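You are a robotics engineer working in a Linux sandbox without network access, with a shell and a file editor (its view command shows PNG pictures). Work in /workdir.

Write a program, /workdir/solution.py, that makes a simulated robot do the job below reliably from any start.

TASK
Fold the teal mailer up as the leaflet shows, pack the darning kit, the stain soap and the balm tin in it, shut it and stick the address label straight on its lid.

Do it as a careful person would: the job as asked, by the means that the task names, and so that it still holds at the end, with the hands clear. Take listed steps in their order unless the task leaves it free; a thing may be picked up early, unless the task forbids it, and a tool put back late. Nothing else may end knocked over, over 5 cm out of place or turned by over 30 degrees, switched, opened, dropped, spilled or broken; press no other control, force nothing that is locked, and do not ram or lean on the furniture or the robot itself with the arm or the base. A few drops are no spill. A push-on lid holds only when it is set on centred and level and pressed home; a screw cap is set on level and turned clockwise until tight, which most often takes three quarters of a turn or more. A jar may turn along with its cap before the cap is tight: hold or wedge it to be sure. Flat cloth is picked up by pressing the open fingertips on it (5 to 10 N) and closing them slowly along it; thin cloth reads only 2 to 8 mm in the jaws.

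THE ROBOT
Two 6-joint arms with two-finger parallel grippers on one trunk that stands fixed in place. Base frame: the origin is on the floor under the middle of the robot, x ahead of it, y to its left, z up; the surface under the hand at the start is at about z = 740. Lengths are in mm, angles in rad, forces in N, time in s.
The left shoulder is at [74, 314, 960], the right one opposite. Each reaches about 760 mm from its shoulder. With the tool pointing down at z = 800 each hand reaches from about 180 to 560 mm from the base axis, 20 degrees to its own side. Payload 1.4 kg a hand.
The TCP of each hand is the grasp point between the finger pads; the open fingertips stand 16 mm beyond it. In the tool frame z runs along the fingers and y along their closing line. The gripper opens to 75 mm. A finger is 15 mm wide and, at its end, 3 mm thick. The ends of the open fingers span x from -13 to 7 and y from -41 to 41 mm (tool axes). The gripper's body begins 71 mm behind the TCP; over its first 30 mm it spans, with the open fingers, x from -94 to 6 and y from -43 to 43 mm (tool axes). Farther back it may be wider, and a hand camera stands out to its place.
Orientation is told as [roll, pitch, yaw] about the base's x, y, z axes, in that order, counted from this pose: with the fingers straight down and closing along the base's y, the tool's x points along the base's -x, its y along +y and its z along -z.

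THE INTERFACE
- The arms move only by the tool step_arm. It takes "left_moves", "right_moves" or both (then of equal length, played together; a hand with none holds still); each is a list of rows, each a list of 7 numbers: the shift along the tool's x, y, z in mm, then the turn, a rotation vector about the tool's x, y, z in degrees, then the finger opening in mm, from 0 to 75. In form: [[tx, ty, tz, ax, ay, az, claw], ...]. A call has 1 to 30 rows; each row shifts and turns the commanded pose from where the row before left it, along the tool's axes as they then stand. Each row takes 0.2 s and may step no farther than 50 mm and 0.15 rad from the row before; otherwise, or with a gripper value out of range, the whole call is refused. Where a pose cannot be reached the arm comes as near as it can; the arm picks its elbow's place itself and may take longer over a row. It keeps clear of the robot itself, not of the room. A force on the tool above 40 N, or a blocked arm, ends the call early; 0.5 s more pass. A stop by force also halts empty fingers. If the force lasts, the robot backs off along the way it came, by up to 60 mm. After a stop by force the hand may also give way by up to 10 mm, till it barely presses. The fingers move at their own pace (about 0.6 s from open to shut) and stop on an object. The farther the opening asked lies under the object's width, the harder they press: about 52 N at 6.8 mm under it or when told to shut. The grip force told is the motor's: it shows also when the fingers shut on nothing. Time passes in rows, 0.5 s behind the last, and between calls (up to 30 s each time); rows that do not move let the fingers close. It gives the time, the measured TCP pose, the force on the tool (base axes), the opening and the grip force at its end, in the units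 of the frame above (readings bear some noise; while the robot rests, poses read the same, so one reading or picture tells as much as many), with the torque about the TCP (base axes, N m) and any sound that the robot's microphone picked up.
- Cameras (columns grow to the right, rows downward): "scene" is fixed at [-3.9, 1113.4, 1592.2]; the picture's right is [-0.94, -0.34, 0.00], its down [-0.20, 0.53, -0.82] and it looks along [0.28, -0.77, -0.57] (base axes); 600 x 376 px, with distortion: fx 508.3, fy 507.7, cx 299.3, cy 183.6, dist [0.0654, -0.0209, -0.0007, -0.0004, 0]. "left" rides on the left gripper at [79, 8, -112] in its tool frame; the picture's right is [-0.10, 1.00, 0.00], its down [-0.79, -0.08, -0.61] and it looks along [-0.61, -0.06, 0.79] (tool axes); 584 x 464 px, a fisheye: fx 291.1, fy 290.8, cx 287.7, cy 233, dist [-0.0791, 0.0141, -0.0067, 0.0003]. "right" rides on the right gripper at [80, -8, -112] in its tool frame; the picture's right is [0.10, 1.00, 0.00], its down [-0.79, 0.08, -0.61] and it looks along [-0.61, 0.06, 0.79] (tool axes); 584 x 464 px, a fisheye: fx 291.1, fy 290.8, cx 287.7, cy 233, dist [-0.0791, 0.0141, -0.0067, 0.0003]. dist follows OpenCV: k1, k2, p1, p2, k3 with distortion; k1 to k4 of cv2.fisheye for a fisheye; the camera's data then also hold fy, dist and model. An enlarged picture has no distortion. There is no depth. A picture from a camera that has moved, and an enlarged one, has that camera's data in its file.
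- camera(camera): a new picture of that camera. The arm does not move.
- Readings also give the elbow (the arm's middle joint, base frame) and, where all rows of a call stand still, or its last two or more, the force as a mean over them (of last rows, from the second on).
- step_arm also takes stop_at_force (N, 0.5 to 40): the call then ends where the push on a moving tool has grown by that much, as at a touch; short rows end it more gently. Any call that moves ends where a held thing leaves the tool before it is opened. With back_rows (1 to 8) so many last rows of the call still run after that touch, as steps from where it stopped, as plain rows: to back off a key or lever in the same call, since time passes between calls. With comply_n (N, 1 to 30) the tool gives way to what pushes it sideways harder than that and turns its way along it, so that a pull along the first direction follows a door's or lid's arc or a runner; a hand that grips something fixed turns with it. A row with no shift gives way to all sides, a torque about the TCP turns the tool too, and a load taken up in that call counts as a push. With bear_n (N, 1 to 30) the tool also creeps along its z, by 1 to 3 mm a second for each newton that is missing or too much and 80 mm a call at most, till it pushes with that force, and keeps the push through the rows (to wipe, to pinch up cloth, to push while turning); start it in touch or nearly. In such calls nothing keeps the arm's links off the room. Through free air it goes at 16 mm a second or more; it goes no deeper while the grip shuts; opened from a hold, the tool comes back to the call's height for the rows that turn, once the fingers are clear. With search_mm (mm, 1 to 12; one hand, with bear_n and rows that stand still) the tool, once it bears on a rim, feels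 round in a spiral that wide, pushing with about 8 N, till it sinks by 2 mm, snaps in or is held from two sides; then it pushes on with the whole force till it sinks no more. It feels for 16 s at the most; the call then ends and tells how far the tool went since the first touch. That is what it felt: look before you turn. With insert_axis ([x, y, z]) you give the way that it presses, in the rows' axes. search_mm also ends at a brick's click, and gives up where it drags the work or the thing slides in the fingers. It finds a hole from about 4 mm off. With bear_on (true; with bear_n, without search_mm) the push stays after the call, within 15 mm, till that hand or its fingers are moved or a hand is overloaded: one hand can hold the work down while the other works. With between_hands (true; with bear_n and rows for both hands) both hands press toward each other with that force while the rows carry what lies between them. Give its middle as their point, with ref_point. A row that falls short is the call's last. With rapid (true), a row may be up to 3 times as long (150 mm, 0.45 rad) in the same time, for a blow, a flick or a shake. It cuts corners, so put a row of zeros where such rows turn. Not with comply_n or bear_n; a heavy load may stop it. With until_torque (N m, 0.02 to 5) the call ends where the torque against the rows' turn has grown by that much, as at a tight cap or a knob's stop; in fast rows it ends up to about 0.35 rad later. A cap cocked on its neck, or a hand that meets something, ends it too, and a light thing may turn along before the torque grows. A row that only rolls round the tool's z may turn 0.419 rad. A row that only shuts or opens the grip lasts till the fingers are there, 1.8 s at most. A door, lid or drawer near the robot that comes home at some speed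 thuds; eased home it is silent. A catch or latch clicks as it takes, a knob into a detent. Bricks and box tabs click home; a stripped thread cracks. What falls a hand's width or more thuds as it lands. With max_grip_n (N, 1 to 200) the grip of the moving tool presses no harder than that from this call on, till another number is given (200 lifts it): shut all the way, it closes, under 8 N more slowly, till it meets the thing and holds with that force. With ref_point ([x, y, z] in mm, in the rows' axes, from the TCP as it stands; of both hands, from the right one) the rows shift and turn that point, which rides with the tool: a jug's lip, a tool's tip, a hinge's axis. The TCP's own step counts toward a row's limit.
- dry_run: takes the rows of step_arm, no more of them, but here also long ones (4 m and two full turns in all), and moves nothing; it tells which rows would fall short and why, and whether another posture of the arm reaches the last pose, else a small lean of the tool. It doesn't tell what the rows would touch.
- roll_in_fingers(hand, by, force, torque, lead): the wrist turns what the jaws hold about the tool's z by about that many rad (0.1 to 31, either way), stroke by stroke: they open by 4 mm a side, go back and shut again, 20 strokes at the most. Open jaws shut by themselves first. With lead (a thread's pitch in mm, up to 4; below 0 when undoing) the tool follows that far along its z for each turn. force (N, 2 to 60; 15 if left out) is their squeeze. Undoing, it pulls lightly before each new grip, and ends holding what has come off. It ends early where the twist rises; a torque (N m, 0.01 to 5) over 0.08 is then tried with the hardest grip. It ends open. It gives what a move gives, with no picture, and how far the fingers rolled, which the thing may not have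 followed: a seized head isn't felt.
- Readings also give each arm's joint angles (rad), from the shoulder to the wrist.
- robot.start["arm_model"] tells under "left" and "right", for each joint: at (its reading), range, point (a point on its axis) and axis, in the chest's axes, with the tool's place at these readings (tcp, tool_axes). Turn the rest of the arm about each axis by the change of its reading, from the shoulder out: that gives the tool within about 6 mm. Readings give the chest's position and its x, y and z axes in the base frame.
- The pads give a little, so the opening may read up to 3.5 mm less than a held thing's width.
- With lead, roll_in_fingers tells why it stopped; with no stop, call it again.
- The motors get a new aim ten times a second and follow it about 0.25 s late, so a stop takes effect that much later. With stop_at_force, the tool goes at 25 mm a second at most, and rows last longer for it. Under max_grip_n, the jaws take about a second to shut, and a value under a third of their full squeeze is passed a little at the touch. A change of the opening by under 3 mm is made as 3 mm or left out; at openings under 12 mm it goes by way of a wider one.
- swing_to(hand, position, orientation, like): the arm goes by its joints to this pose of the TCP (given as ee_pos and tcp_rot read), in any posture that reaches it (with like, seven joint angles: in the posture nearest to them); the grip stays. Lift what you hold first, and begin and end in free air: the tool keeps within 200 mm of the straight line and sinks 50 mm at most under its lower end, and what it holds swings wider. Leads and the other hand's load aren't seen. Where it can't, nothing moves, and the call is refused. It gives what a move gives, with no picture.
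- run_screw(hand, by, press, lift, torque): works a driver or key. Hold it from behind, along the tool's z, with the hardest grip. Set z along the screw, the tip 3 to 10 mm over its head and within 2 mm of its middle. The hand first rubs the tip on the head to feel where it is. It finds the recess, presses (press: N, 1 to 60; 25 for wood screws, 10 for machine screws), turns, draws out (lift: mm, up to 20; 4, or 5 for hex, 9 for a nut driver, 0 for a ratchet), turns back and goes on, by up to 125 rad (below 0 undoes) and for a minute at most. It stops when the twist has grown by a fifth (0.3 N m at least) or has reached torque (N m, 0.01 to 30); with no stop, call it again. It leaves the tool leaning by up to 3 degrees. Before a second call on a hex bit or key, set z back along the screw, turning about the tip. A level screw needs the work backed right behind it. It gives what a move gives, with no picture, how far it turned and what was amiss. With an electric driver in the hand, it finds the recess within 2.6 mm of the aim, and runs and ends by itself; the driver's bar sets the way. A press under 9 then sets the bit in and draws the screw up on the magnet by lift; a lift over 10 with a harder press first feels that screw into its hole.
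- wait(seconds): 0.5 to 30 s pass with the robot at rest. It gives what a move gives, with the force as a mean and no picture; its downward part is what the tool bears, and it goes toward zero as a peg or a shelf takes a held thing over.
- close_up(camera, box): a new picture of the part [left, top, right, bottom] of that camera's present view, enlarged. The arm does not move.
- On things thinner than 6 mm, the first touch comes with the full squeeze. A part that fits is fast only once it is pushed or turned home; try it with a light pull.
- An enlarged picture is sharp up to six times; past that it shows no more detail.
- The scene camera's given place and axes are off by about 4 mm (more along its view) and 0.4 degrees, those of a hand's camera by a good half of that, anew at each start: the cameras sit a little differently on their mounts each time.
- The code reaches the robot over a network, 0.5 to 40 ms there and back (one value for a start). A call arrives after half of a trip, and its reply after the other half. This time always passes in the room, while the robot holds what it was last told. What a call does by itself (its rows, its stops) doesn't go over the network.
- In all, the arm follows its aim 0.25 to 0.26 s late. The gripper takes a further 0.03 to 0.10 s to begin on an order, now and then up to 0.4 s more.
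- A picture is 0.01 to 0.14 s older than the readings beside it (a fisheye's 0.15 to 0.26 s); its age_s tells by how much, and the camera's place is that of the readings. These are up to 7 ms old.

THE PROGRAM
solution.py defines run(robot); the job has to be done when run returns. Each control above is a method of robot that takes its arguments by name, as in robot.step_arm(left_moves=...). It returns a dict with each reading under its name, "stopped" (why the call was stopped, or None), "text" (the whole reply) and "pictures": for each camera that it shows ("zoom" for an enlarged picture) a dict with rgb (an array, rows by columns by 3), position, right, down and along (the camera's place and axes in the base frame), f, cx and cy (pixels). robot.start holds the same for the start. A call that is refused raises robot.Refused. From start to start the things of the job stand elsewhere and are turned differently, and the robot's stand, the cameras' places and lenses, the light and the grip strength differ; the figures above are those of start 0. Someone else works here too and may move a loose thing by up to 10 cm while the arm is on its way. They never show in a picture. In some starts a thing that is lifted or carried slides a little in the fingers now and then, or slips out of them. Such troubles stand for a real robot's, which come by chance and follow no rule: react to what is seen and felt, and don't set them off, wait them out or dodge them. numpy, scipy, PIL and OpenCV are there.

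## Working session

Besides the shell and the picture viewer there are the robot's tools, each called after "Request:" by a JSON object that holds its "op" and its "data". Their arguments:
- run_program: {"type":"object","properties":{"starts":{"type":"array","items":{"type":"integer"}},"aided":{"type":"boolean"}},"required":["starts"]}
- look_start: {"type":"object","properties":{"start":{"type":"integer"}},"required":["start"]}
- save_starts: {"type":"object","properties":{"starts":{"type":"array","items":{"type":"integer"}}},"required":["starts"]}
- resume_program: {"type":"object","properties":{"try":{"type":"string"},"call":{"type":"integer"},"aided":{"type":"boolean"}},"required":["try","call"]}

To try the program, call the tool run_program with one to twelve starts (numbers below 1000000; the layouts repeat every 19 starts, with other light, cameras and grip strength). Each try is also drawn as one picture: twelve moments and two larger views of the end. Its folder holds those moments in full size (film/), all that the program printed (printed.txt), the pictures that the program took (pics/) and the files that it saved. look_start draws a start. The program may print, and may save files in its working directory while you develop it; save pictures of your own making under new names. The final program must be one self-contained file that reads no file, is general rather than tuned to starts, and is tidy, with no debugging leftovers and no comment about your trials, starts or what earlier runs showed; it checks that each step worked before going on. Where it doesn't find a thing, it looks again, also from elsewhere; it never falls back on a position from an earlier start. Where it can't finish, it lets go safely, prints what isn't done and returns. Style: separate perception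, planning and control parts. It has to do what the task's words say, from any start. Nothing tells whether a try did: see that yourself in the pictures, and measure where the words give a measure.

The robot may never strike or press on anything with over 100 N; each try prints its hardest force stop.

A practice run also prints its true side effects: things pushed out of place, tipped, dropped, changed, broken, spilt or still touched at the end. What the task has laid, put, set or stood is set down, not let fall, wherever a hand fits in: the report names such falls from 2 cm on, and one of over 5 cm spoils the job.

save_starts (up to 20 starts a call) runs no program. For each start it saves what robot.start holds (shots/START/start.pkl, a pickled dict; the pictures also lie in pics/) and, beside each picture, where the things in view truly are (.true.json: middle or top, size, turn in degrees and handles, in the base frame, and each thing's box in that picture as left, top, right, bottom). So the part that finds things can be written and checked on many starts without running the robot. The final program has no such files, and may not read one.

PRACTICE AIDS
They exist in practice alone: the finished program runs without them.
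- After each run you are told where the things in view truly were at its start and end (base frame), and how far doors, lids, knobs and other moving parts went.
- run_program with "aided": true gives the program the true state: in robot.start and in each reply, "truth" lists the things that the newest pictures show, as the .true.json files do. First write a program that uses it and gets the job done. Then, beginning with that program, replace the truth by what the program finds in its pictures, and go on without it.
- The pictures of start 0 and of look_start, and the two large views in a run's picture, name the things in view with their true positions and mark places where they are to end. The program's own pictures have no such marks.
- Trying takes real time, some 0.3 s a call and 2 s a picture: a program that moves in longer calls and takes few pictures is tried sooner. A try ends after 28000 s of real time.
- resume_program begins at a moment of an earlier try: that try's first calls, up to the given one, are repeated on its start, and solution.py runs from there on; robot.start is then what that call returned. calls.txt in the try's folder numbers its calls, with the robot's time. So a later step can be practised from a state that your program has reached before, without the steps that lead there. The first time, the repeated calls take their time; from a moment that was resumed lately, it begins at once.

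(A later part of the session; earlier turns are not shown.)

```bash
cd /workdir && cat src/arms.py src/worker.py src/survey.py src/job.py
```

```text
import re
import numpy as np
from geom import *
from plans import *


class Arm:
    """One arm: its readings, its commanded pose, and the calibration between read and true poses.

    The calibration holds six joint offsets (degrees), the shift and turn of the arm's foot and
    the shift and turn of the camera on its mount (mm, degrees).
    """
    SAG = np.radians([0, 0.08, 0.12, 0.3, 0, 0])
    STIFFNESS = vec(80, 80, 80, 10, 10, 10)

    def __init__(self, name, start):
        self.name = name
        self.chain = Chain(start['arm_model'][name], np.array(start['chest position']))
        self.calibration = np.zeros(18)
        self.update(start)
        self.set_command(self.read)
        self.opening = self.width

    def update(self, reply):
        n = self.name
        self.read = pose(reply[n + '_ee_pos'], from_rpy(reply[n + '_tcp_rot']))
        self.q = self.chain.ik(self.read, np.array(reply[n + '_joint angles'])[Chain.USED], 4)[0]
        self.width = reply[n + '_gripper_width']
        self.grip = reply[n + '_grasp_force']

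    def sag(self, q):
        """How far the joints give beyond their readings under the arm's own weight."""
        T, P, A = self.chain.frames(q)
        weights = [(12, (P[1] + P[2]) / 2), (10, (P[2] + P[3]) / 2), (4.5, (P[3] + P[4]) / 2),
                   (4, P[5]), (7, apply(T, (-40, 0, -100)))]
        torque = np.zeros(6)
        for j in (1, 2, 3):
            for w, c in weights[j - 1:]:
                torque[j] += w * (A[j][1] * (c - P[j])[0] - A[j][0] * (c - P[j])[1]) / 1000
        return self.SAG * torque

    def foot(self, c):
        p = self.chain.point[0]
        R = exp_rot(np.radians(c[9:12]))
        return pose(p - R @ p + c[6:9], R)

    def true_at(self, q, calibration=None, sag=None):
        c = self.calibration if calibration is None else calibration
        return self.foot(c) @ self.chain.fk(q + np.radians(c[:6]) + (self.sag(q) if sag is None else sag))

    def joints_for(self, T, seed):
        """Motor angles near the seed that put the tool truly at T, and what is left of the error."""
        c = self.calibration
        offset = np.radians(c[:6])
        q, error = self.chain.ik(inv(self.foot(c)) @ T, seed + offset)
        return q - offset - self.sag(q), error

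    def posture(self, T):
        """Motor angles for T, without the sag or the limits; None where it is too far."""
        q = self.chain.solve(inv(self.foot(self.calibration)) @ T)
        return None if q is None else q - np.radians(self.calibration[:6])

    @property
    def pose(self):
        return self.true_at(self.q)

    def lead(self, q, push):
        """How far the motors' aim has to lead for the fingertips to exert a force."""
        T, J = self.chain.jacobian(q)
        return J.T @ np.r_[push, np.cross(TIP * T[:3, 2], push)] / 1000 / self.STIFFNESS

    def set_command(self, T):
        self.command, self.command_q = T, self.chain.ik(T, self.q)[0]
        self.push, self.aim = np.zeros(3), self.true_at(self.command_q)

    def calibrate(self, calibration):
        self.calibration = calibration
        self.set_command(self.command)


def nearest_on_path(poses, T):
    between = [blend(A, B, s) for A, B in zip(poses, poses[1:]) for s in np.linspace(0, 1, 9)]
    return min(between, key=lambda P: np.hypot(*gap(P, T)))


class Mover:
    """Moves the hands along true poses in the base frame."""

    def __init__(self, robot):
        self.robot = robot
        self.arms = {h: Arm(h, robot.start) for h in SIDE}
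        self.time = robot.start['time_s']
        self.clicks = 0

    def __getitem__(self, hand):
        return self.arms[hand]

    def take(self, reply):
        self.time = reply['time_s']
        self.clicks += sum(line.count('click') for line in reply['text'].split('\n') if line.startswith('heard'))
        for arm in self.arms.values():
            arm.update(reply)
        return reply

    def wait(self, seconds):
        self.take(self.robot.wait(seconds=float(np.clip(seconds, 0.5, 30))))

    def state(self, hand):
        arm = self[hand]
        return Way(arm.aim, arm.opening, arm.push)

    def rows_through(self, paths, speed, turn):
        """Rows of (motor angles, waypoint) through the waypoints, of which each hand has equally many."""
        rows = {h: [] for h in paths}
        at = {h: self.state(h) for h in paths}
        q = {h: self[h].command_q for h in paths}
        for ways in zip(*paths.values()):
            to = {h: (way if isinstance(way, Way) else Way(way)).after(at[h]) for h, way in zip(paths, ways)}
            seconds = max(max(*(gap(at[h].T, to[h].T) / vec(speed, turn)), abs(to[h].opening - at[h].opening) / 70,
                              np.linalg.norm(to[h].push - at[h].push) / 20) for h in paths)
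            n = max(1, int(np.ceil(seconds * 5 - 0.01)))
            for h in paths:
                a, b, arm = at[h], to[h], self[h]
                for s in np.arange(1, n + 1) / n:
                    way = Way(blend(a.T, b.T, s), a.opening + s * (b.opening - a.opening), a.push + s * (b.push - a.push))
                    q[h], error = arm.joints_for(way.T, q[h])
                    if error > 1 or arm.chain.margin(q[h]) < -0.03:
                        raise Trouble(f'the {h} hand cannot reach {np.round(way.T[:3, 3])}')
                    led = q[h] + arm.lead(q[h], way.push)
                    rows[h].append((np.clip(led, *(arm.chain.range + (0.03, -0.03)).T), way))
            at = to
        return rows

    def refined(self, rows):
        """The rows, with those split that step farther than the robot allows."""
        out = {h: [] for h in rows}
        last = {h: self[h].command_q for h in rows}
        for row in zip(*rows.values()):
            row = dict(zip(rows, row))
            n = 1 + int(max(max(gap(self[h].chain.fk(last[h]), self[h].chain.fk(q)) / vec(46, 8.2))
                            for h, (q, _) in row.items()))
            for h, (q, way) in row.items():
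                out[h] += [(last[h] + (q - last[h]) * (i + 1) / n, way) for i in range(n)]
                last[h] = q
        return out

    def send(self, rows, options):
        """One call of up to 30 rows; gives the reply and the poses that were asked for."""
        poses = {h: [self[h].command] + [self[h].chain.fk(q) for q, _ in r] for h, r in rows.items()}
        moves = {}
        for h, P in poses.items():
            steps = [inv(A) @ B for A, B in zip(P, P[1:])]
            moves[h + '_moves'] = [[*np.round(D[:3, 3], 4).tolist(), *np.round(np.degrees(rotvec(D[:3, :3])), 4).tolist(),
                                    round(float(way.opening), 1)] for D, (_, way) in zip(steps, rows[h])]
        return self.take(self.robot.step_arm(**moves, **options)), poses

    def play(self, rows, rest=0, **options):
        """Sends the rows; tells whether all of them ran."""
        rows = {h: r + r[-1:] * rest for h, r in rows.items()}
        resumed = 0
        while len(next(iter(rows.values()))):
            rows = self.refined(rows)
            reply, poses = self.send({h: r[:30] for h, r in rows.items()}, options)
            stopped = reply['stopped'] or ''
            idle = {h: (self[h].command_q, self.state(h)) for h in SIDE if h not in rows}
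            if 'now the measured' in stopped:
                for arm in self.arms.values():
                    arm.set_command(arm.read)
                if 'left the tool' in stopped and resumed < 4:
                    resumed += 1
                    done = int(re.search(r'row (\d+)', stopped).group(1))
                    rows = {h: r[min(done, len(r) - 1):] for h, r in rows.items()}
                    rows.update({h: [row] * len(next(iter(rows.values()))) for h, row in idle.items()})
                    continue
                if idle:
                    self.play({h: [row] for h, row in idle.items()})
                return False
            if stopped or 'out of reach' in reply['text']:
                for h, P in poses.items():
                    self[h].set_command(nearest_on_path(P, self[h].read))
                return False
            for h, r in rows.items():
                arm, (q, way) = self[h], r[:30][-1]
                arm.command, arm.command_q = poses[h][-1], q
                arm.aim, arm.opening, arm.push = way.T, way.opening, way.push
            rows = {h: r[30:] for h, r in rows.items()}
        return True

    def move(self, paths, speed=150, turn=36, rest=0, **options):
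        """Straight lines through each hand's waypoints, at speed (mm/s) and turn (degrees/s) at the most."""
        paths = {h: p if isinstance(p, list) else [p] for h, p in paths.items()}
        if not self.play(self.rows_through(paths, speed, turn), rest, **options):
            raise Trouble(f'the {" and ".join(paths)} hand was stopped on its way')

    def go(self, hand, path, **options):
        self.move({hand: path}, **options)

    def swing(self, hand, postures, opening=None, rest=0):
        """Goes by the joints through the postures."""
        arm, rows = self[hand], []
        opening = arm.opening if opening is None else opening
        for a, b in zip([arm.command_q] + postures, postures):
            P = arm.chain.fk(np.linspace(a, b, 11))
            n = 1 + int((np.array([gap(A, B) for A, B in zip(P, P[1:])]) * 10 / (40, 7.8)).max())
            rows += [(q, Way(arm.true_at(q), opening, np.zeros(3))) for q in np.linspace(a, b, n + 1)[1:]]
        if not self.play({hand: rows}, rest):
            raise Trouble(f'the {hand} arm was stopped on its way')
import numpy as np
from geom import *
from mailer import *
from arms import *
from body import *
from outline import *
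from things import *
from eyes import *
from room import *
from plans import *
from stages import *

LYING = (8, 8, 1, 0.2, 0.2, 4)
SHOVED = (50, 50, 1, 0.2, 0.2, 15)
TIPPED = (10, 10, 6, 3, 6, 4)


class Worker:
    """Gets about and looks round."""

    def __init__(self, robot):
        self.mover = Mover(robot)
        self.eyes = Eyes(robot, self.mover)
        self.room = Room()
        self.places = {}

    def router(self, hand, opening=None, margin=0.0):
        other = self.mover[OTHER[hand]]
        opening = self.mover[hand].opening if opening is None else opening
        return Router(self.mover[hand], opening, arm_balls(other, other.q, other.width),
                      [(T, half + margin) for T, half in self.room.blocks()])

    def travel(self, hand, goal, opening=None, rest=0, margin=0.0):
        """Takes the hand through free air to a pose or a posture; margin makes room for what it holds."""
        arm = self.mover[hand]
        if goal.shape == (4, 4):
            seed = arm.posture(goal)
            if seed is None or arm.chain.margin(seed) < 0:
                raise Trouble(f'the {hand} hand cannot reach {np.round(goal[:3, 3])}')
            goal = arm.joints_for(goal, seed)[0]
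        widest = max(arm.opening, opening or 0)
        self.mover.swing(hand, self.router(hand, widest, margin).route(arm.command_q, goal), opening, rest)

    def rest(self, hand):
        """Takes the hand up and out of the way."""
        self.travel(hand, pose((270, SIDE[hand] * 400, TABLE + 230), DOWN))

    def at(self, hand, ways):
        return placed(self.room.mailer.T, hand, ways)

    def follow(self, hand, ways, **options):
        """Straight through ways that are given in the mailer's frame."""
        self.mover.go(hand, self.at(hand, ways), **options)

    def reach(self, hand, ways, **options):
        """Through free air to the first of the ways in the mailer's frame, then straight through the others."""
        self.travel(hand, self.at(hand, ways[0]).T, ways[0].opening)
        self.follow(hand, ways[1:] or ways, **options)

    def back_off(self, hand, opening, distance):
        """Stops pushing, opens the jaws and draws the hand back along its fingers."""
        self.mover.go(hand, [Way(push=NO_PUSH), Way(opening=opening), self.mover[hand].aim @ pose((0, 0, -distance))])

    def pinch(self, hand, least, most):
        """Shuts the jaws; tells whether they hold something of the expected thickness."""
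        self.mover.go(hand, Way(opening=0), rest=3)
        return least < self.mover[hand].width < most

    def expect(self, folds=None, T=None):
        self.room.mailer = self.room.mailer.changed(T, folds)

    def fold(self, name):
        return self.room.mailer.folds[name]

    def view_from(self, hand, target, distances, slopes, near=None, shun=()):
        """A picture of the target from a free posture, near the given one and away from the shunned eyes."""
        router = self.router(hand)
        near = self.mover[hand].q if near is None else near
        points = vantage_points(router, target, distances, slopes) or vantage_points(router, target, (200, 480), (25, 90), 900)
        points.sort(key=lambda p: router.distance(p[0], near) + sum(3 * max(0, 160 - np.linalg.norm(p[1] - e)) for e in shun))
        for q, _ in points[:3]:
            try:
                self.travel(hand, q, rest=2)
                return self.eyes.take(hand)
            except Trouble:
                continue
        raise Trouble(f'the {hand} hand finds no place to look from')

    def accept(self, fit, spread):
        T = fit.mailer.T
        self.room.mailer = fit.mailer if spread is TIPPED else fit.mailer.changed(pose(T[:3, 3], rot(EZ, heading(T))))
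        return fit

    def inspect(self, hand, loose=None, near=None, spread=LYING, target=(0, 0, 50)):
        """Finds the mailer anew, with the loose folds, from near a way that the hand is about to take."""
        guess, views, loose = self.room.mailer, [], loose or {}
        if spread is not TIPPED:
            guess = guess.changed(lying(*guess.T[:2, 3], heading(guess.T)))
        near = None if near is None else self.mover[hand].posture(self.at(hand, near).T)
        for attempt in range(4):
            far = 70 * (attempt > 1)
            views.append(self.view_from(hand, apply(guess.T, target), (260 + far, 340 + far), (35, 80), near,
                                        [view.pose[:3, 3] for view in views]))
            fit = fit_mailer(views, guess, spread, loose)
            if fit.support < 0.7 and spread is not TIPPED:
                fit = max(fit, fit_mailer(views, guess, SHOVED, loose), key=lambda f: f.support)
            if fit.support > 0.8 - 0.06 * attempt and fit.doubt[[0, 1, 5]].max() < 1 + 0.2 * attempt:
                return self.accept(fit, spread)
        raise Trouble('the mailer does not look as it should')

    def approach(self, starts, loose=None):
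        """Takes the hands to where their ways start, and makes sure from there that the free mailer has not moved."""
        first = next(iter(starts))
        for attempt in range(4):
            for hand in reversed(starts):
                self.travel(hand, self.at(hand, starts[hand]).T, starts[hand].opening, rest=2 * (hand == first))
            fit = Fit([self.eyes.take(first)], self.room.mailer, (3, 3, 1, 0.2, 0.2, 1.5), loose or {}, reach=12.0)
            if fit.support > 0.6 - 0.1 * attempt:
                return self.accept(fit, LYING)
            self.inspect(first, loose, starts[first])
        raise Trouble('the mailer does not stay where it is')
import numpy as np
from worker import *


class Surveyor(Worker):
    """Finds the things on the table, and how the hands and cameras truly stand."""

    def find_blank(self):
        views = self.eyes.first_views()
        for attempt in range(3):
            T = rough_blank(views)
            if T is not None:
                return T
            for hand, s in SIDE.items():
                lifted = shifted(self.mover[hand].aim, (0, 0, 20))
                self.mover.go(hand, [lifted, pose((300, s * (330 - 140 * attempt), lifted[2, 3]), DOWN)], rest=2)
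            views = [self.eyes.take(name) for name in ('scene', *SIDE)]
        raise Trouble('the flat mailer is not to be seen')

    def sight_blank(self, view, sightings):
        spread = (25, 25, 15, 3, 3, 4) if view.name in SIDE else (20, 20, 8, 1, 1, 3)
        fit = fit_mailer([view], self.room.mailer, spread, {})
        if fit.support > 0.8 and fit.hits.sum() > 90:
            sightings.append(Sighting(view, fit))

    def calibrate(self):
        """Looks at the flat blank from many sides; gives the views that agree with each other."""
        room, eyes = self.room, self.eyes
        for attempt in range(3):
            sightings = []
            for hand in SIDE:
                self.rest(OTHER[hand])
                self.mover.go(hand, Way(opening=0))
                middle = apply(room.mailer.T, (60, 0, 0))
                points = vantage_points(self.router(hand), middle, (270, 420), (35, 90), 900, attempt)
                for q in most_varied([q for q, _ in points], 10):
                    self.travel(hand, q, rest=2)
                    self.sight_blank(eyes.take(hand), sightings)
            self.rest('right')
            view = eyes.close_up(apply(room.mailer.T, (90, 0, 0)), 330)
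            if view is not None:
                self.sight_blank(view, sightings)
            blank, misfits = eyes.calibrate(sightings, room.mailer.T)
            room.mailer = Mailer(blank)
            good = [s.view for s, m in zip(sightings, misfits) if m < 2.5]
            if all(sum(v.name == hand for v in good) >= 7 for hand in SIDE):
                return good
        raise Trouble('the cameras cannot be matched with the arms')

    def search(self, hand, name, views=()):
        """Finds an item or the label: in the given views, or else in new ones from all over that side of the table."""
        for spot in [None] * bool(views) + [(430, 350), (300, 480), (580, 400), (420, 560), (400, 100), (400, -150)]:
            if spot is not None:
                views = [self.view_from(hand, vec(spot[0], SIDE[hand] * spot[1], TABLE), (330, 420), (55, 90))]
            T = rough_label(views) if name == 'label' else rough_item(views, name)
            if T is not None:
                T, misfit = fit_solid([self.view_from(hand, T[:3, 3], (240, 360), (55, 90))], name, T, 60)
                if misfit < 4:
                    return T
        raise Trouble(f'the {name} is not to be seen')

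    def survey(self):
        room = self.room
        room.mailer = Mailer(self.find_blank())
        room.far = apply(room.mailer.T, (316, 0, 0))[0] + 30
        views = self.calibrate()
        self.eyes.learn_table(views, room.mailer.T)
        room.table = bare_table(views)
        room.near, room.far = room.mailer.T[0, 3] - 120, leaflet_foot(room.table, room.mailer.T)
        room.label = self.search('right', 'label', views)
        room.feeder = room.label @ pose((FEEDER_BEHIND_LABEL, 0, -FEEDER[2]))
        for name in ITEMS:
            room.items[name] = self.search('left', name, views)
from functools import partial
from packing import *
from closing import *


class Job(Packer, Closer):
    def steps(self):
        def side(hand):
            return [partial(step, hand) for step in (self.fold_ears, self.raise_flap, self.roll_wall, self.lock_wall)]
        return [self.survey, self.make_room, self.drag_blank, self.grip_lid, self.crease_back_wall, self.raise_front_wall,
                *side('left'), self.change_hands, *side('right'), self.pack, self.crease_tuck, self.fold_wings, self.shut_lid]


def run(robot):
    job = Job(robot)
    for step in job.steps():
        step()
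```

```bash
cd /workdir && cat src/folding.py src/packing.py src/closing.py
```

```text
import numpy as np
from worker import *

HOLD = (0, 0, -14)


class Folder(Worker):
    """Folds the flat blank up into an open box. Each crease is taken far beyond square, since it springs back."""

    def drag_blank(self):
        arms = self.mover.arms
        for attempt in range(4):
            self.inspect('left', near=scoop_ways()[0], target=(80, 40, 0))
            here, goal = self.room.mailer.T, self.places['scoop']
            if attempt or not can_drag(here, goal):
                goal = place_for_scoop(arms, self.room.fixed(), here)
            good = STAGES['scoop'].room(arms, here, self.room.fixed()) > 4
            if np.allclose(here, goal, atol=0.01) or good and (attempt or np.hypot(*gap(here, goal)) < 20):
                return
            ways = drag_ways()
            self.approach({hand: ways[0] for hand in SIDE})
            self.mover.move({h: self.at(h, ways[1]) for h in SIDE}, rest=1)
            self.mover.move({h: self.at(h, ways[2:4]) for h in SIDE}, speed=40)
            self.mover.move({h: placed(goal, h, ways[4]) for h in SIDE}, speed=60, turn=15, rest=2)
            self.mover.move({h: placed(goal, h, ways[5:]) for h in SIDE})
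            self.expect(T=goal)
        raise Trouble('the blank cannot be drawn into reach')

    def scoop(self):
        """Gets a finger of the left hand under the lid's wing."""
        scoop, stop = scoop_ways(), backstop_ways()
        self.approach({'left': scoop[0], 'right': stop[0]})
        self.mover.move({'left': self.at('left', scoop[1]), 'right': self.at('right', stop[1])}, rest=1)
        self.mover.move({'left': self.at('left', scoop[2:4]), 'right': self.at('right', stop[2:4])}, speed=50, rest=2)
        for way in scoop[4:]:
            self.follow('left', way, speed=50)
        self.follow('right', stop[4:])

    def grip_lid(self):
        """Raises the lid with the back wall, and pinches it with the left hand."""
        loose = {'back': 10, 'lid': 4, 'left wing': 6}
        for attempt in range(5):
            start = max(self.fold('back') - 8, 10)
            if start > 10:
                self.reach('left', [raise_lid_way(start, 70), raise_lid_way(start)])
            else:
                self.scoop()
            pin = pin_base_ways()
            self.inspect('right', loose, pin[0], target=(60, 0, 0))
            self.reach('right', pin, speed=70, rest=1)
            self.follow('left', [raise_lid_way(a) for a in (10, 20, 35, 50, 65, 80) if a >= start] + [lid_way(78, 7, opening=30)])
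            self.follow('left', lid_way(82, 8), rest=3)
            held = 1.2 < self.mover['left'].width < 4.5
            if not held:
                self.back_off('left', 50, 90)
            self.follow('right', [Way(push=NO_PUSH), pin[0]])
            self.expect({'back': 80 if held else 20, 'lid': 7 * held, 'left wing': 0})
            self.rest('right')
            if held:
                return
            self.inspect('left', loose | {'back': 25}, scoop_ways()[0], target=(80, 40, 0))
        raise Trouble('the lid cannot be raised')

    def crease_back_wall(self):
        """The left hand lays the lid over the base, and the right one presses the back wall down."""
        goal, right = self.places['back'], self.mover['right']
        over = [lid_way(112, 8), lid_way(126, 9), lid_way(141, 9), Way(push=(0, 0, -3))]
        self.mover.go('left', placed(goal, 'left', over), speed=60, turn=20, rest=2)
        self.expect({'back': 138, 'lid': 8}, goal)
        self.inspect('right', {'back': 4, 'lid': 5}, press_back_way(138, 50))
        mailer = self.room.mailer
        grip = inv(mailer.T @ panel_pose('lid', mailer.folds)) @ self.mover['left'].pose
        self.reach('right', [press_back_way(138, 50), press_back_way(138, 6)], rest=1)
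        for angle, force in ((141, 8), (146, 16), (150, 22), (154, 24), (156, 27), (157, 30)):
            self.mover.move({'right': self.at('right', press_back_way(angle, force=force)),
                             'left': self.at('left', lid_way(angle, min(4, 155 - angle), grip, push=(0, 0, -2)))},
                            speed=50, rest=3)
            if force >= 24:
                self.mover.wait(12)
                if apply(right.pose, (0, 0, TIP))[2] < mailer.T[2, 3] + 18:
                    break
        self.follow('right', [press_back_way(146), press_back_way(138, 10), press_back_way(138, 50)])
        self.rest('right')
        self.follow('left', lid_way(125, 5, grip), speed=80, turn=25)
        self.mover.go('left', placed(self.places['front'], 'left', lid_way(102, 2)), speed=80, turn=25)
        self.expect({'back': 100, 'lid': 0, 'left back ear': -44, 'right back ear': -44}, self.places['front'])

    def raise_front_wall(self):
        """The left hand rocks the mailer by its lid, so that the right one can pinch the front wall and bend it up."""
        goal = self.places['front']
        self.mover.go('left', placed(goal, 'left', [lid_way(92), lid_way(80, tilt=10), lid_way(74, tilt=26)]),
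                      speed=80, turn=20, rest=2)
        self.expect({'back': 82, 'lid': -8}, goal @ rocked(22))
        for attempt in range(3):
            self.inspect('right', {'back': 10, 'lid': 10, 'left back ear': 12, 'right back ear': 12},
                         front_way(0, 28, 75, 90), TIPPED, (-30, 0, 20))
            tilt = np.degrees(np.arcsin(-self.room.mailer.T[2, 0]))
            self.reach('right', [front_way(0, 50 - tilt, 75, back) for back in (80, 0)], rest=1)
            if self.pinch('right', 1.2, 8):
                break
            self.back_off('right', 75, 80)
        else:
            raise Trouble('the front wall cannot be gripped')
        level = self.room.mailer.T @ inv(rocked(tilt))
        level, steps = lying(*level[:2, 3], heading(level)), ((16, 40), (7, 65), (0, 88))
        self.mover.move({'right': [placed(level @ rocked(t), 'right', front_way(a)) for t, a in steps] + [Way(push=(0, 0, -8))],
                         'left': placed(goal, 'left', [lid_way(88 - t / 2, tilt=t) for t, _ in steps] + [Way()])},
                        turn=25, rest=2)
        if self.mover['right'].width < 1.2:
            raise Trouble('the front wall has slipped')
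        self.back_off('left', 50, 100)
        self.expect({'front': 88, 'back': 88, 'lid': 0}, level)
        self.rest('left')
        self.carry('right', front_way(90), 'left')

    def carry(self, hand, grip, stage, force=14.0):
        """Slides the mailer to its place for a stage, and holds it down there."""
        goal = self.places[stage]
        self.mover.go(hand, [Way(push=(0, 0, -2)), placed(goal, hand, Way(grip.T)), Way(push=(0, 0, -force))],
                      speed=60, turn=20, rest=2)
        self.expect(T=goal)

    def loose_walls(self, hand, spread):
        return {'front': 3, 'back': 5, 'lid': 5} | {f'{hand} {part}': s for part, s in spread.items()}

    def fold_ears(self, hand):
        self.inspect(hand, self.loose_walls(hand, {'back ear': 12}), ear_ways('front')[0][0], target=(0, SIDE[hand] * 50, 40))
        for wall in ('front', 'back'):
            name, (approach, fold, away) = f'{hand} {wall} ear', ear_ways(wall)
            for attempt in range(3):
                self.reach(hand, approach, rest=1)
                self.follow(hand, fold, speed=70, rest=2)
                self.mover.wait(8)
                self.follow(hand, away, speed=100)
                self.expect({name: 82})
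                self.inspect(hand, self.loose_walls(hand, {f'{wall} ear': 25}), away[-1], target=(0, SIDE[hand] * 50, 40))
                if self.fold(name) > 60:
                    break
            else:
                raise Trouble(f'the {name} does not stay folded')

    def raise_flap(self, hand):
        """The holding hand tips the mailer, so that this one gets under the side flap and breaks its crease."""
        holder, name = OTHER[hand], f'{hand} outer'
        under, (up, away) = under_flap_ways(), raise_flap_ways()
        for attempt in range(3):
            held = self.mover.state(holder)
            tipped = self.at(holder, Way(tipped_for(hand))).T @ inv(self.room.mailer.T) @ held.T
            self.reach(hand, under[:2])
            self.mover.go(holder, [Way(push=NO_PUSH), tipped], turn=15, rest=2)
            self.follow(hand, under[2], speed=80, rest=1)
            self.mover.go(holder, [held.T, held], turn=15, rest=1)
            self.follow(hand, up, speed=70, rest=2)
            self.follow(hand, away, speed=110)
            self.expect({name: 40})
            self.inspect(hand, self.loose_walls(hand, {'outer': 20, 'top': 4, 'inner': 4}), roll_ways()[0],
                         target=(0, SIDE[hand] * 60, 40))
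            if self.fold(name) > 22:
                return
        raise Trouble(f'the {hand} side wall cannot be raised')

    def roll_wall(self, hand):
        """Rolls the flap over the ears and squeezes it into a double wall."""
        arm = self.mover[hand]
        self.reach(hand, roll_ways(self.fold(f'{hand} outer') - 8), speed=70, rest=2)
        self.follow(hand, wall_way(32, 0, y=96.5), rest=3)
        for attempt in range(6):
            if arm.width < 10:
                break
            self.follow(hand, [Way(opening=min(arm.width + 7, 75)), wall_way(15, y=97.5)], rest=1)
            self.pinch(hand, 0, 10)
        if not 6 < arm.width < 10:
            raise Trouble(f'the {hand} wall does not close')
        self.mover.wait(4)
        self.expect(side_done(hand))

    def lock_wall(self, hand):
        """Slides the inner wall down under a light grip till its tabs click, and presses it home."""
        arm, T = self.mover[hand], self.room.mailer.T
        off = apply(inv(T) @ arm.pose, (0, 0, 10))[1] - SIDE[hand] * 99.5
        T, clicks = T @ pose((0, off, 0)), self.mover.clicks
        for attempt in range(6):
            self.mover.go(hand, placed(T, hand, [Way(opening=20, push=NO_PUSH), wall_way(28)]), rest=1, max_grip_n=10)
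            self.mover.go(hand, Way(opening=0), rest=9)
            if self.mover.clicks == clicks:
                self.mover.go(hand, placed(T, hand, wall_way(18, push=(0, 0, -15))), speed=30, rest=2)
            if self.mover.clicks > clicks:
                break
        self.mover.go(hand, [Way(arm.pose, push=NO_PUSH), Way(opening=30)], rest=1, max_grip_n=200)
        self.mover.go(hand, placed(T, hand, [wall_way(92), wall_top_way(90), wall_top_way(79)]), rest=1)
        for force in (3, 10, 18):
            self.mover.go(hand, placed(T, hand, wall_top_way(70, force)), speed=40, rest=2)
        self.mover.go(hand, placed(T, hand, [Way(push=NO_PUSH), wall_top_way(110)]))
        if self.mover.clicks == clicks:
            raise Trouble(f'the tabs of the {hand} wall do not click in')

    def hold_wall(self):
        """The left hand takes the box by its left wall."""
        for attempt in range(3):
            self.inspect('left', {'back': 3, 'lid': 5}, wall_hold_way(100))
            self.approach({'left': wall_hold_way(100, 40)})
            self.follow('left', wall_hold_way(), rest=1)
            if self.pinch('left', 6, 11):
                return
            self.follow('left', [Way(opening=40), wall_hold_way(100)])
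        raise Trouble('the left wall cannot be gripped')

    def change_hands(self):
        self.hold_wall()
        self.back_off('right', 40, 80)
        self.rest('right')
        self.carry('left', wall_hold_way(), 'right')
import numpy as np
from survey import *
from folding import *

ANY_LEAN = (20, 0, 35, 48, -15)


class Packer(Surveyor, Folder):
    """Handles the three items, with the left hand."""

    def obstacles(self, name):
        flat = self.fold('back') < 20
        return self.room.fixed() + self.room.loose(name) + ([] if flat else self.room.mailer.blocks())

    def grip_for(self, name, leans):
        return best_grip(self.mover.arms, name, self.room.items[name], leans, self.obstacles(name))

    def look_at_item(self, name, view=None):
        """Updates an item's pose from the given view, else from above it, else by a search; gives how far off it was."""
        before = self.room.items[name]
        T, misfit = (None, np.inf) if view is None else fit_solid([view], name, before)
        if misfit > 3:
            T, misfit = fit_solid([self.view_from('left', before[:3, 3], (260, 360), (50, 90))], name, before)
        T = T if misfit < 4 else self.search('left', name)
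        turn = 0 if name == 'balm tin' else wrap(heading(T) - heading(before), 180)
        self.room.items[name] = pose(T[:3, 3], rot(EZ, heading(before) + turn))
        return np.hypot(*gap(before, self.room.items[name]))

    def holds(self, name):
        return -7 < self.mover['left'].width - ITEMS[name][1] < 5

    def take(self, name, leans):
        """Picks an item up; gives the hand's lean, or None where none of the leans will do."""
        wide = ITEMS[name][1] + 22
        for attempt in range(6):
            grip = self.grip_for(name, leans)
            if grip is None:
                return None
            lean, yaw = grip
            self.travel('left', self.room.items[name] @ item_way(lean, 65, yaw=yaw).T, wide, rest=2)
            above = self.mover['left'].aim
            if self.look_at_item(name, self.eyes.take('left')) > 12 or self.mover['left'].aim is not above:
                continue
            down = placed(self.room.items[name], 'left', [item_way(lean, z, yaw=yaw) for z in (30, 0)])
            self.mover.go('left', down, speed=80, rest=1)
            self.mover.go('left', Way(opening=0), rest=6, max_grip_n=14)
            self.mover.go('left', [down[0], above], speed=80, rest=1)
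            if self.holds(name):
                del self.room.items[name]
                return lean
            self.mover.go('left', [down[1], Way(opening=wide), above], speed=80, max_grip_n=200)
        raise Trouble(f'the {name} cannot be picked up')

    def put(self, name, lean, T, height, via=None):
        """Carries the held item to T and sets it down, leaving the jaws round it; tells whether it got there."""
        above = T @ item_way(lean, height).T
        self.travel('left', above if via is None else shifted(above, via), margin=20)
        self.mover.go('left', above, rest=2)
        if not self.holds(name):
            self.mover.go('left', Way(opening=40), max_grip_n=200)
            self.room.items[name] = self.search('left', name)
            return False
        self.mover.go('left', placed(T, 'left', [item_way(lean, 20), item_way(lean, -2)]), speed=60, rest=2)
        self.mover.go('left', Way(opening=ITEMS[name][1] + 7), rest=2, max_grip_n=200)
        self.room.items[name] = T
        return True

    def rake(self, name):
        """Draws an item that lies too far off nearer."""
        T, arms = self.room.items[name], self.mover.arms
        out = (T[:3, 3] - arms['left'].chain.point[0]) * (1, 1, 0)
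        options = []
        for turn, size in ((0, ITEMS[name][0]), (90, ITEMS[name][1]), (180, ITEMS[name][0]), (270, ITEMS[name][1])):
            frame = T @ pose(R=rot(EZ, turn))
            if frame[:3, 0] @ unit(out) > 0.5:
                options += [placed(frame, 'left', rake_ways(size / 2, lean)) for lean in (36, 44, 52)]
        blocks = self.room.fixed()
        ways = max(options, key=lambda ways: min(room_for(arms, 'left', ways, blocks), 12))
        if np.linalg.norm(out) < 400 or room_for(arms, 'left', ways, blocks) < 0:
            raise Trouble(f'the {name} is out of reach')
        self.travel('left', ways[0].T, ways[0].opening)
        self.mover.go('left', ways[1:], speed=60)
        self.room.items[name] = shifted(T, ways[2].T[:3, 3] - ways[1].T[:3, 3])
        self.look_at_item(name)

    def park(self, name, busy):
        """Lays an item on a free spot, clear of the busy balls, from where it is easy to pack."""
        for attempt in range(5):
            lean = self.take(name, ANY_LEAN)
            if lean is None:
                self.rake(name)
                continue
            spot = parking_spot(self.mover.arms, self.room, name, lean, busy)
            if self.put(name, lean, spot, 40):
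                self.mover.go('left', placed(spot, 'left', [Way(opening=ITEMS[name][1] + 18), item_way(lean, 60)]))
                return
        raise Trouble(f'the {name} cannot be moved aside')

    def make_room(self):
        """Plans where the mailer lies for each stage, and moves the items that would be in the way or hard to pack."""
        self.places, busy = plan_places(self.mover.arms, self.room)
        for name in sorted(ITEMS, key=lambda name: self.grip_for(name, ANY_LEAN) is None):
            if self.room.distance(name, busy) < 12 or self.grip_for(name, PACKING[name][2]) is None:
                self.park(name, busy)

    def pack_item(self, name):
        spot, end, leans = PACKING[name]
        for attempt in range(5):
            lean = self.take(name, leans)
            if lean is None:
                self.park(name, STAGES['pack'].balls(self.mover.arms, self.room.mailer.T))
                continue
            self.inspect('left', {'lid': 4}, Way(pose((0, 120, 0)) @ item_way(lean, 90).T))
            box = self.room.mailer.T
            if self.put(name, lean, box @ pose((*spot, CARD)), 85, box[:3, 1] * (170 - spot[1])):
                slide = end[1] - spot[1]
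                inward = np.clip(slide * 0.55, -11, 11)
                ways = [Way(pose((*end, CARD)) @ item_way(lean, abs(inward) / 2, inward=inward).T)] * bool(slide)
                self.follow('left', ways + [Way(pose((*end, CARD)) @ item_way(lean, 30, inward=inward).T),
                                            Way(pose((*spot, CARD)) @ item_way(lean, 90).T)], speed=40)
                self.room.items[name] = box @ pose((*end, CARD))
                return
        raise Trouble(f'the {name} cannot be packed')

    def pack(self):
        self.rest('right')
        self.carry('left', wall_hold_way(), 'pack', 2)
        self.follow('left', [Way(push=NO_PUSH), Way(opening=40)])
        self.mover.go('left', shifted(self.mover['left'].aim, (0, 0, 70)))
        for name in PACKING:
            self.pack_item(name)
import numpy as np
from folding import *


class Closer(Folder):
    """Folds the lid's flaps and shuts the box."""

    def against(self, holder, ways, share, axes=(1, 1, 0)):
        """The holding hand's answer to the pushes of the working hand's ways."""
        return [Way(push=self.mover[holder].push - share * way.push * axes) for way in ways]

    def twist(self, hand, name, ways, rest_angle):
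        """Breaks a flap's crease by turning the jaws about it, which leaves the lid nearly unloaded."""
        ways_in, twist, ways_out = ways
        for attempt in range(3):
            self.inspect(hand, {'lid': 6, name: 4 + 16 * (attempt > 0)}, ways_in[0], target=(30, 0, 100))
            if self.fold(name) > 30:
                return
            lid = self.fold('lid')
            leaning = self.room.mailer.T @ panel_pose('lid', {'back': 90, 'lid': lid}) @ inv(panel_pose('lid', {'back': 90}))
            self.travel(hand, placed(leaning, hand, ways_in[0]).T, ways_in[0].opening)
            self.mover.go(hand, placed(leaning, hand, ways_in[1:]), rest=1)
            self.follow(hand, twist, rest=2)
            self.mover.wait(1)
            self.follow(hand, ways_out)
            self.expect({name: rest_angle})
            self.inspect(hand, {'lid': 6, name: 20}, ways_out[-1], target=(30, 0, 100))
            if self.fold(name) > 30:
                return
        raise Trouble(f'the {name} cannot be creased')

    def crease_tuck(self):
        self.hold_wall()
        self.carry('left', wall_hold_way(), 'tuck', 22)
        self.twist('right', 'tuck', tuck_twist_ways(), 45)
        self.rest('right')
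        self.carry('left', wall_hold_way(), 'shut', 18)

    def fold_wing(self, hand):
        """Creases a wing and lays it on the lid, where the jaws then hold both."""
        holder, name = OTHER[hand], f'{hand} wing'
        self.twist(hand, name, wing_twist_ways(), 48)
        for attempt in range(3):
            near, fold = wing_fold_ways(min(self.fold(name), 65))
            self.reach(hand, near, rest=1)
            fold = self.at(hand, fold)
            self.mover.move({hand: fold, holder: self.against(holder, fold, 0.7)}, speed=60, rest=3)
            if 4 < self.mover[hand].width < 16:
                self.expect({name: 172, 'lid': 3})
                return
            self.follow(hand, wing_release_ways(3), speed=70)
            self.inspect(hand, {'lid': 6, name: 30}, near[0], target=(30, 0, 100))
        raise Trouble(f'the {name} cannot be folded')

    def fold_wings(self):
        self.fold_wing('right')
        self.mover.go('left', [Way(push=NO_PUSH), Way(opening=40), shifted(self.mover['left'].aim, (0, 0, 55))])
        self.mover.go('right', Way(push=(0, 0, -4)))
        self.fold_wing('left')
        self.mover.wait(8)
        self.follow('left', wing_release_ways(3), speed=70)
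        self.expect({'left wing': 100})

    def shut_lid(self):
        """The right hand lowers the lid halfway; the left one folds the tuck flap under, leads it in and presses."""
        self.rest('left')
        self.follow('right', [lower_lid_way(3, 0, 7)] + [lower_lid_way(a, 2, 7) for a in (15, 30, 46)], turn=20, rest=2)
        self.expect({'lid': 44})
        self.inspect('left', {'lid': 6, 'tuck': 8}, knee_ways(44, 42)[0][0], target=(0, 0, 100))
        lid = self.fold('lid')
        near, fold, lower = knee_ways(lid, min(self.fold('tuck'), 52))
        self.reach('left', near, rest=1)
        fold = self.at('left', fold)
        self.mover.move({'left': fold, 'right': self.against('right', fold, 0.8, 1)}, speed=50, rest=2)
        self.mover.move({'left': self.at('left', lower[0]), 'right': Way(push=(0, 0, -2))}, speed=50, rest=3)
        self.follow('right', wing_release_ways(lid), speed=70)
        self.follow('left', lower[1:], speed=40, rest=2)
        self.follow('left', [press_lid_way(70, 65, 3, lean=30), press_lid_way(70, 65, 0, 30, 30)], rest=2)
        self.follow('left', [press_lid_way(70, 65, 0, 60), press_lid_way(70, 0, 0, 30), press_lid_way(70, 0, 2)])
        for angle, force in ((80, 4), (90, 8), (90, 16)):
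            self.follow('left', press_lid_way(angle, 0, force), speed=50, rest=2)
        self.follow('left', [press_lid_way(90), press_lid_way(90, 0, 0, 70)])
        self.expect({'lid': 90, 'tuck': 90, 'left wing': 90, 'right wing': 90})
        self.rest('right')
        self.inspect('left', {'lid': 15})
        if self.fold('lid') < 85:
            raise Trouble('the lid does not stay shut')
```

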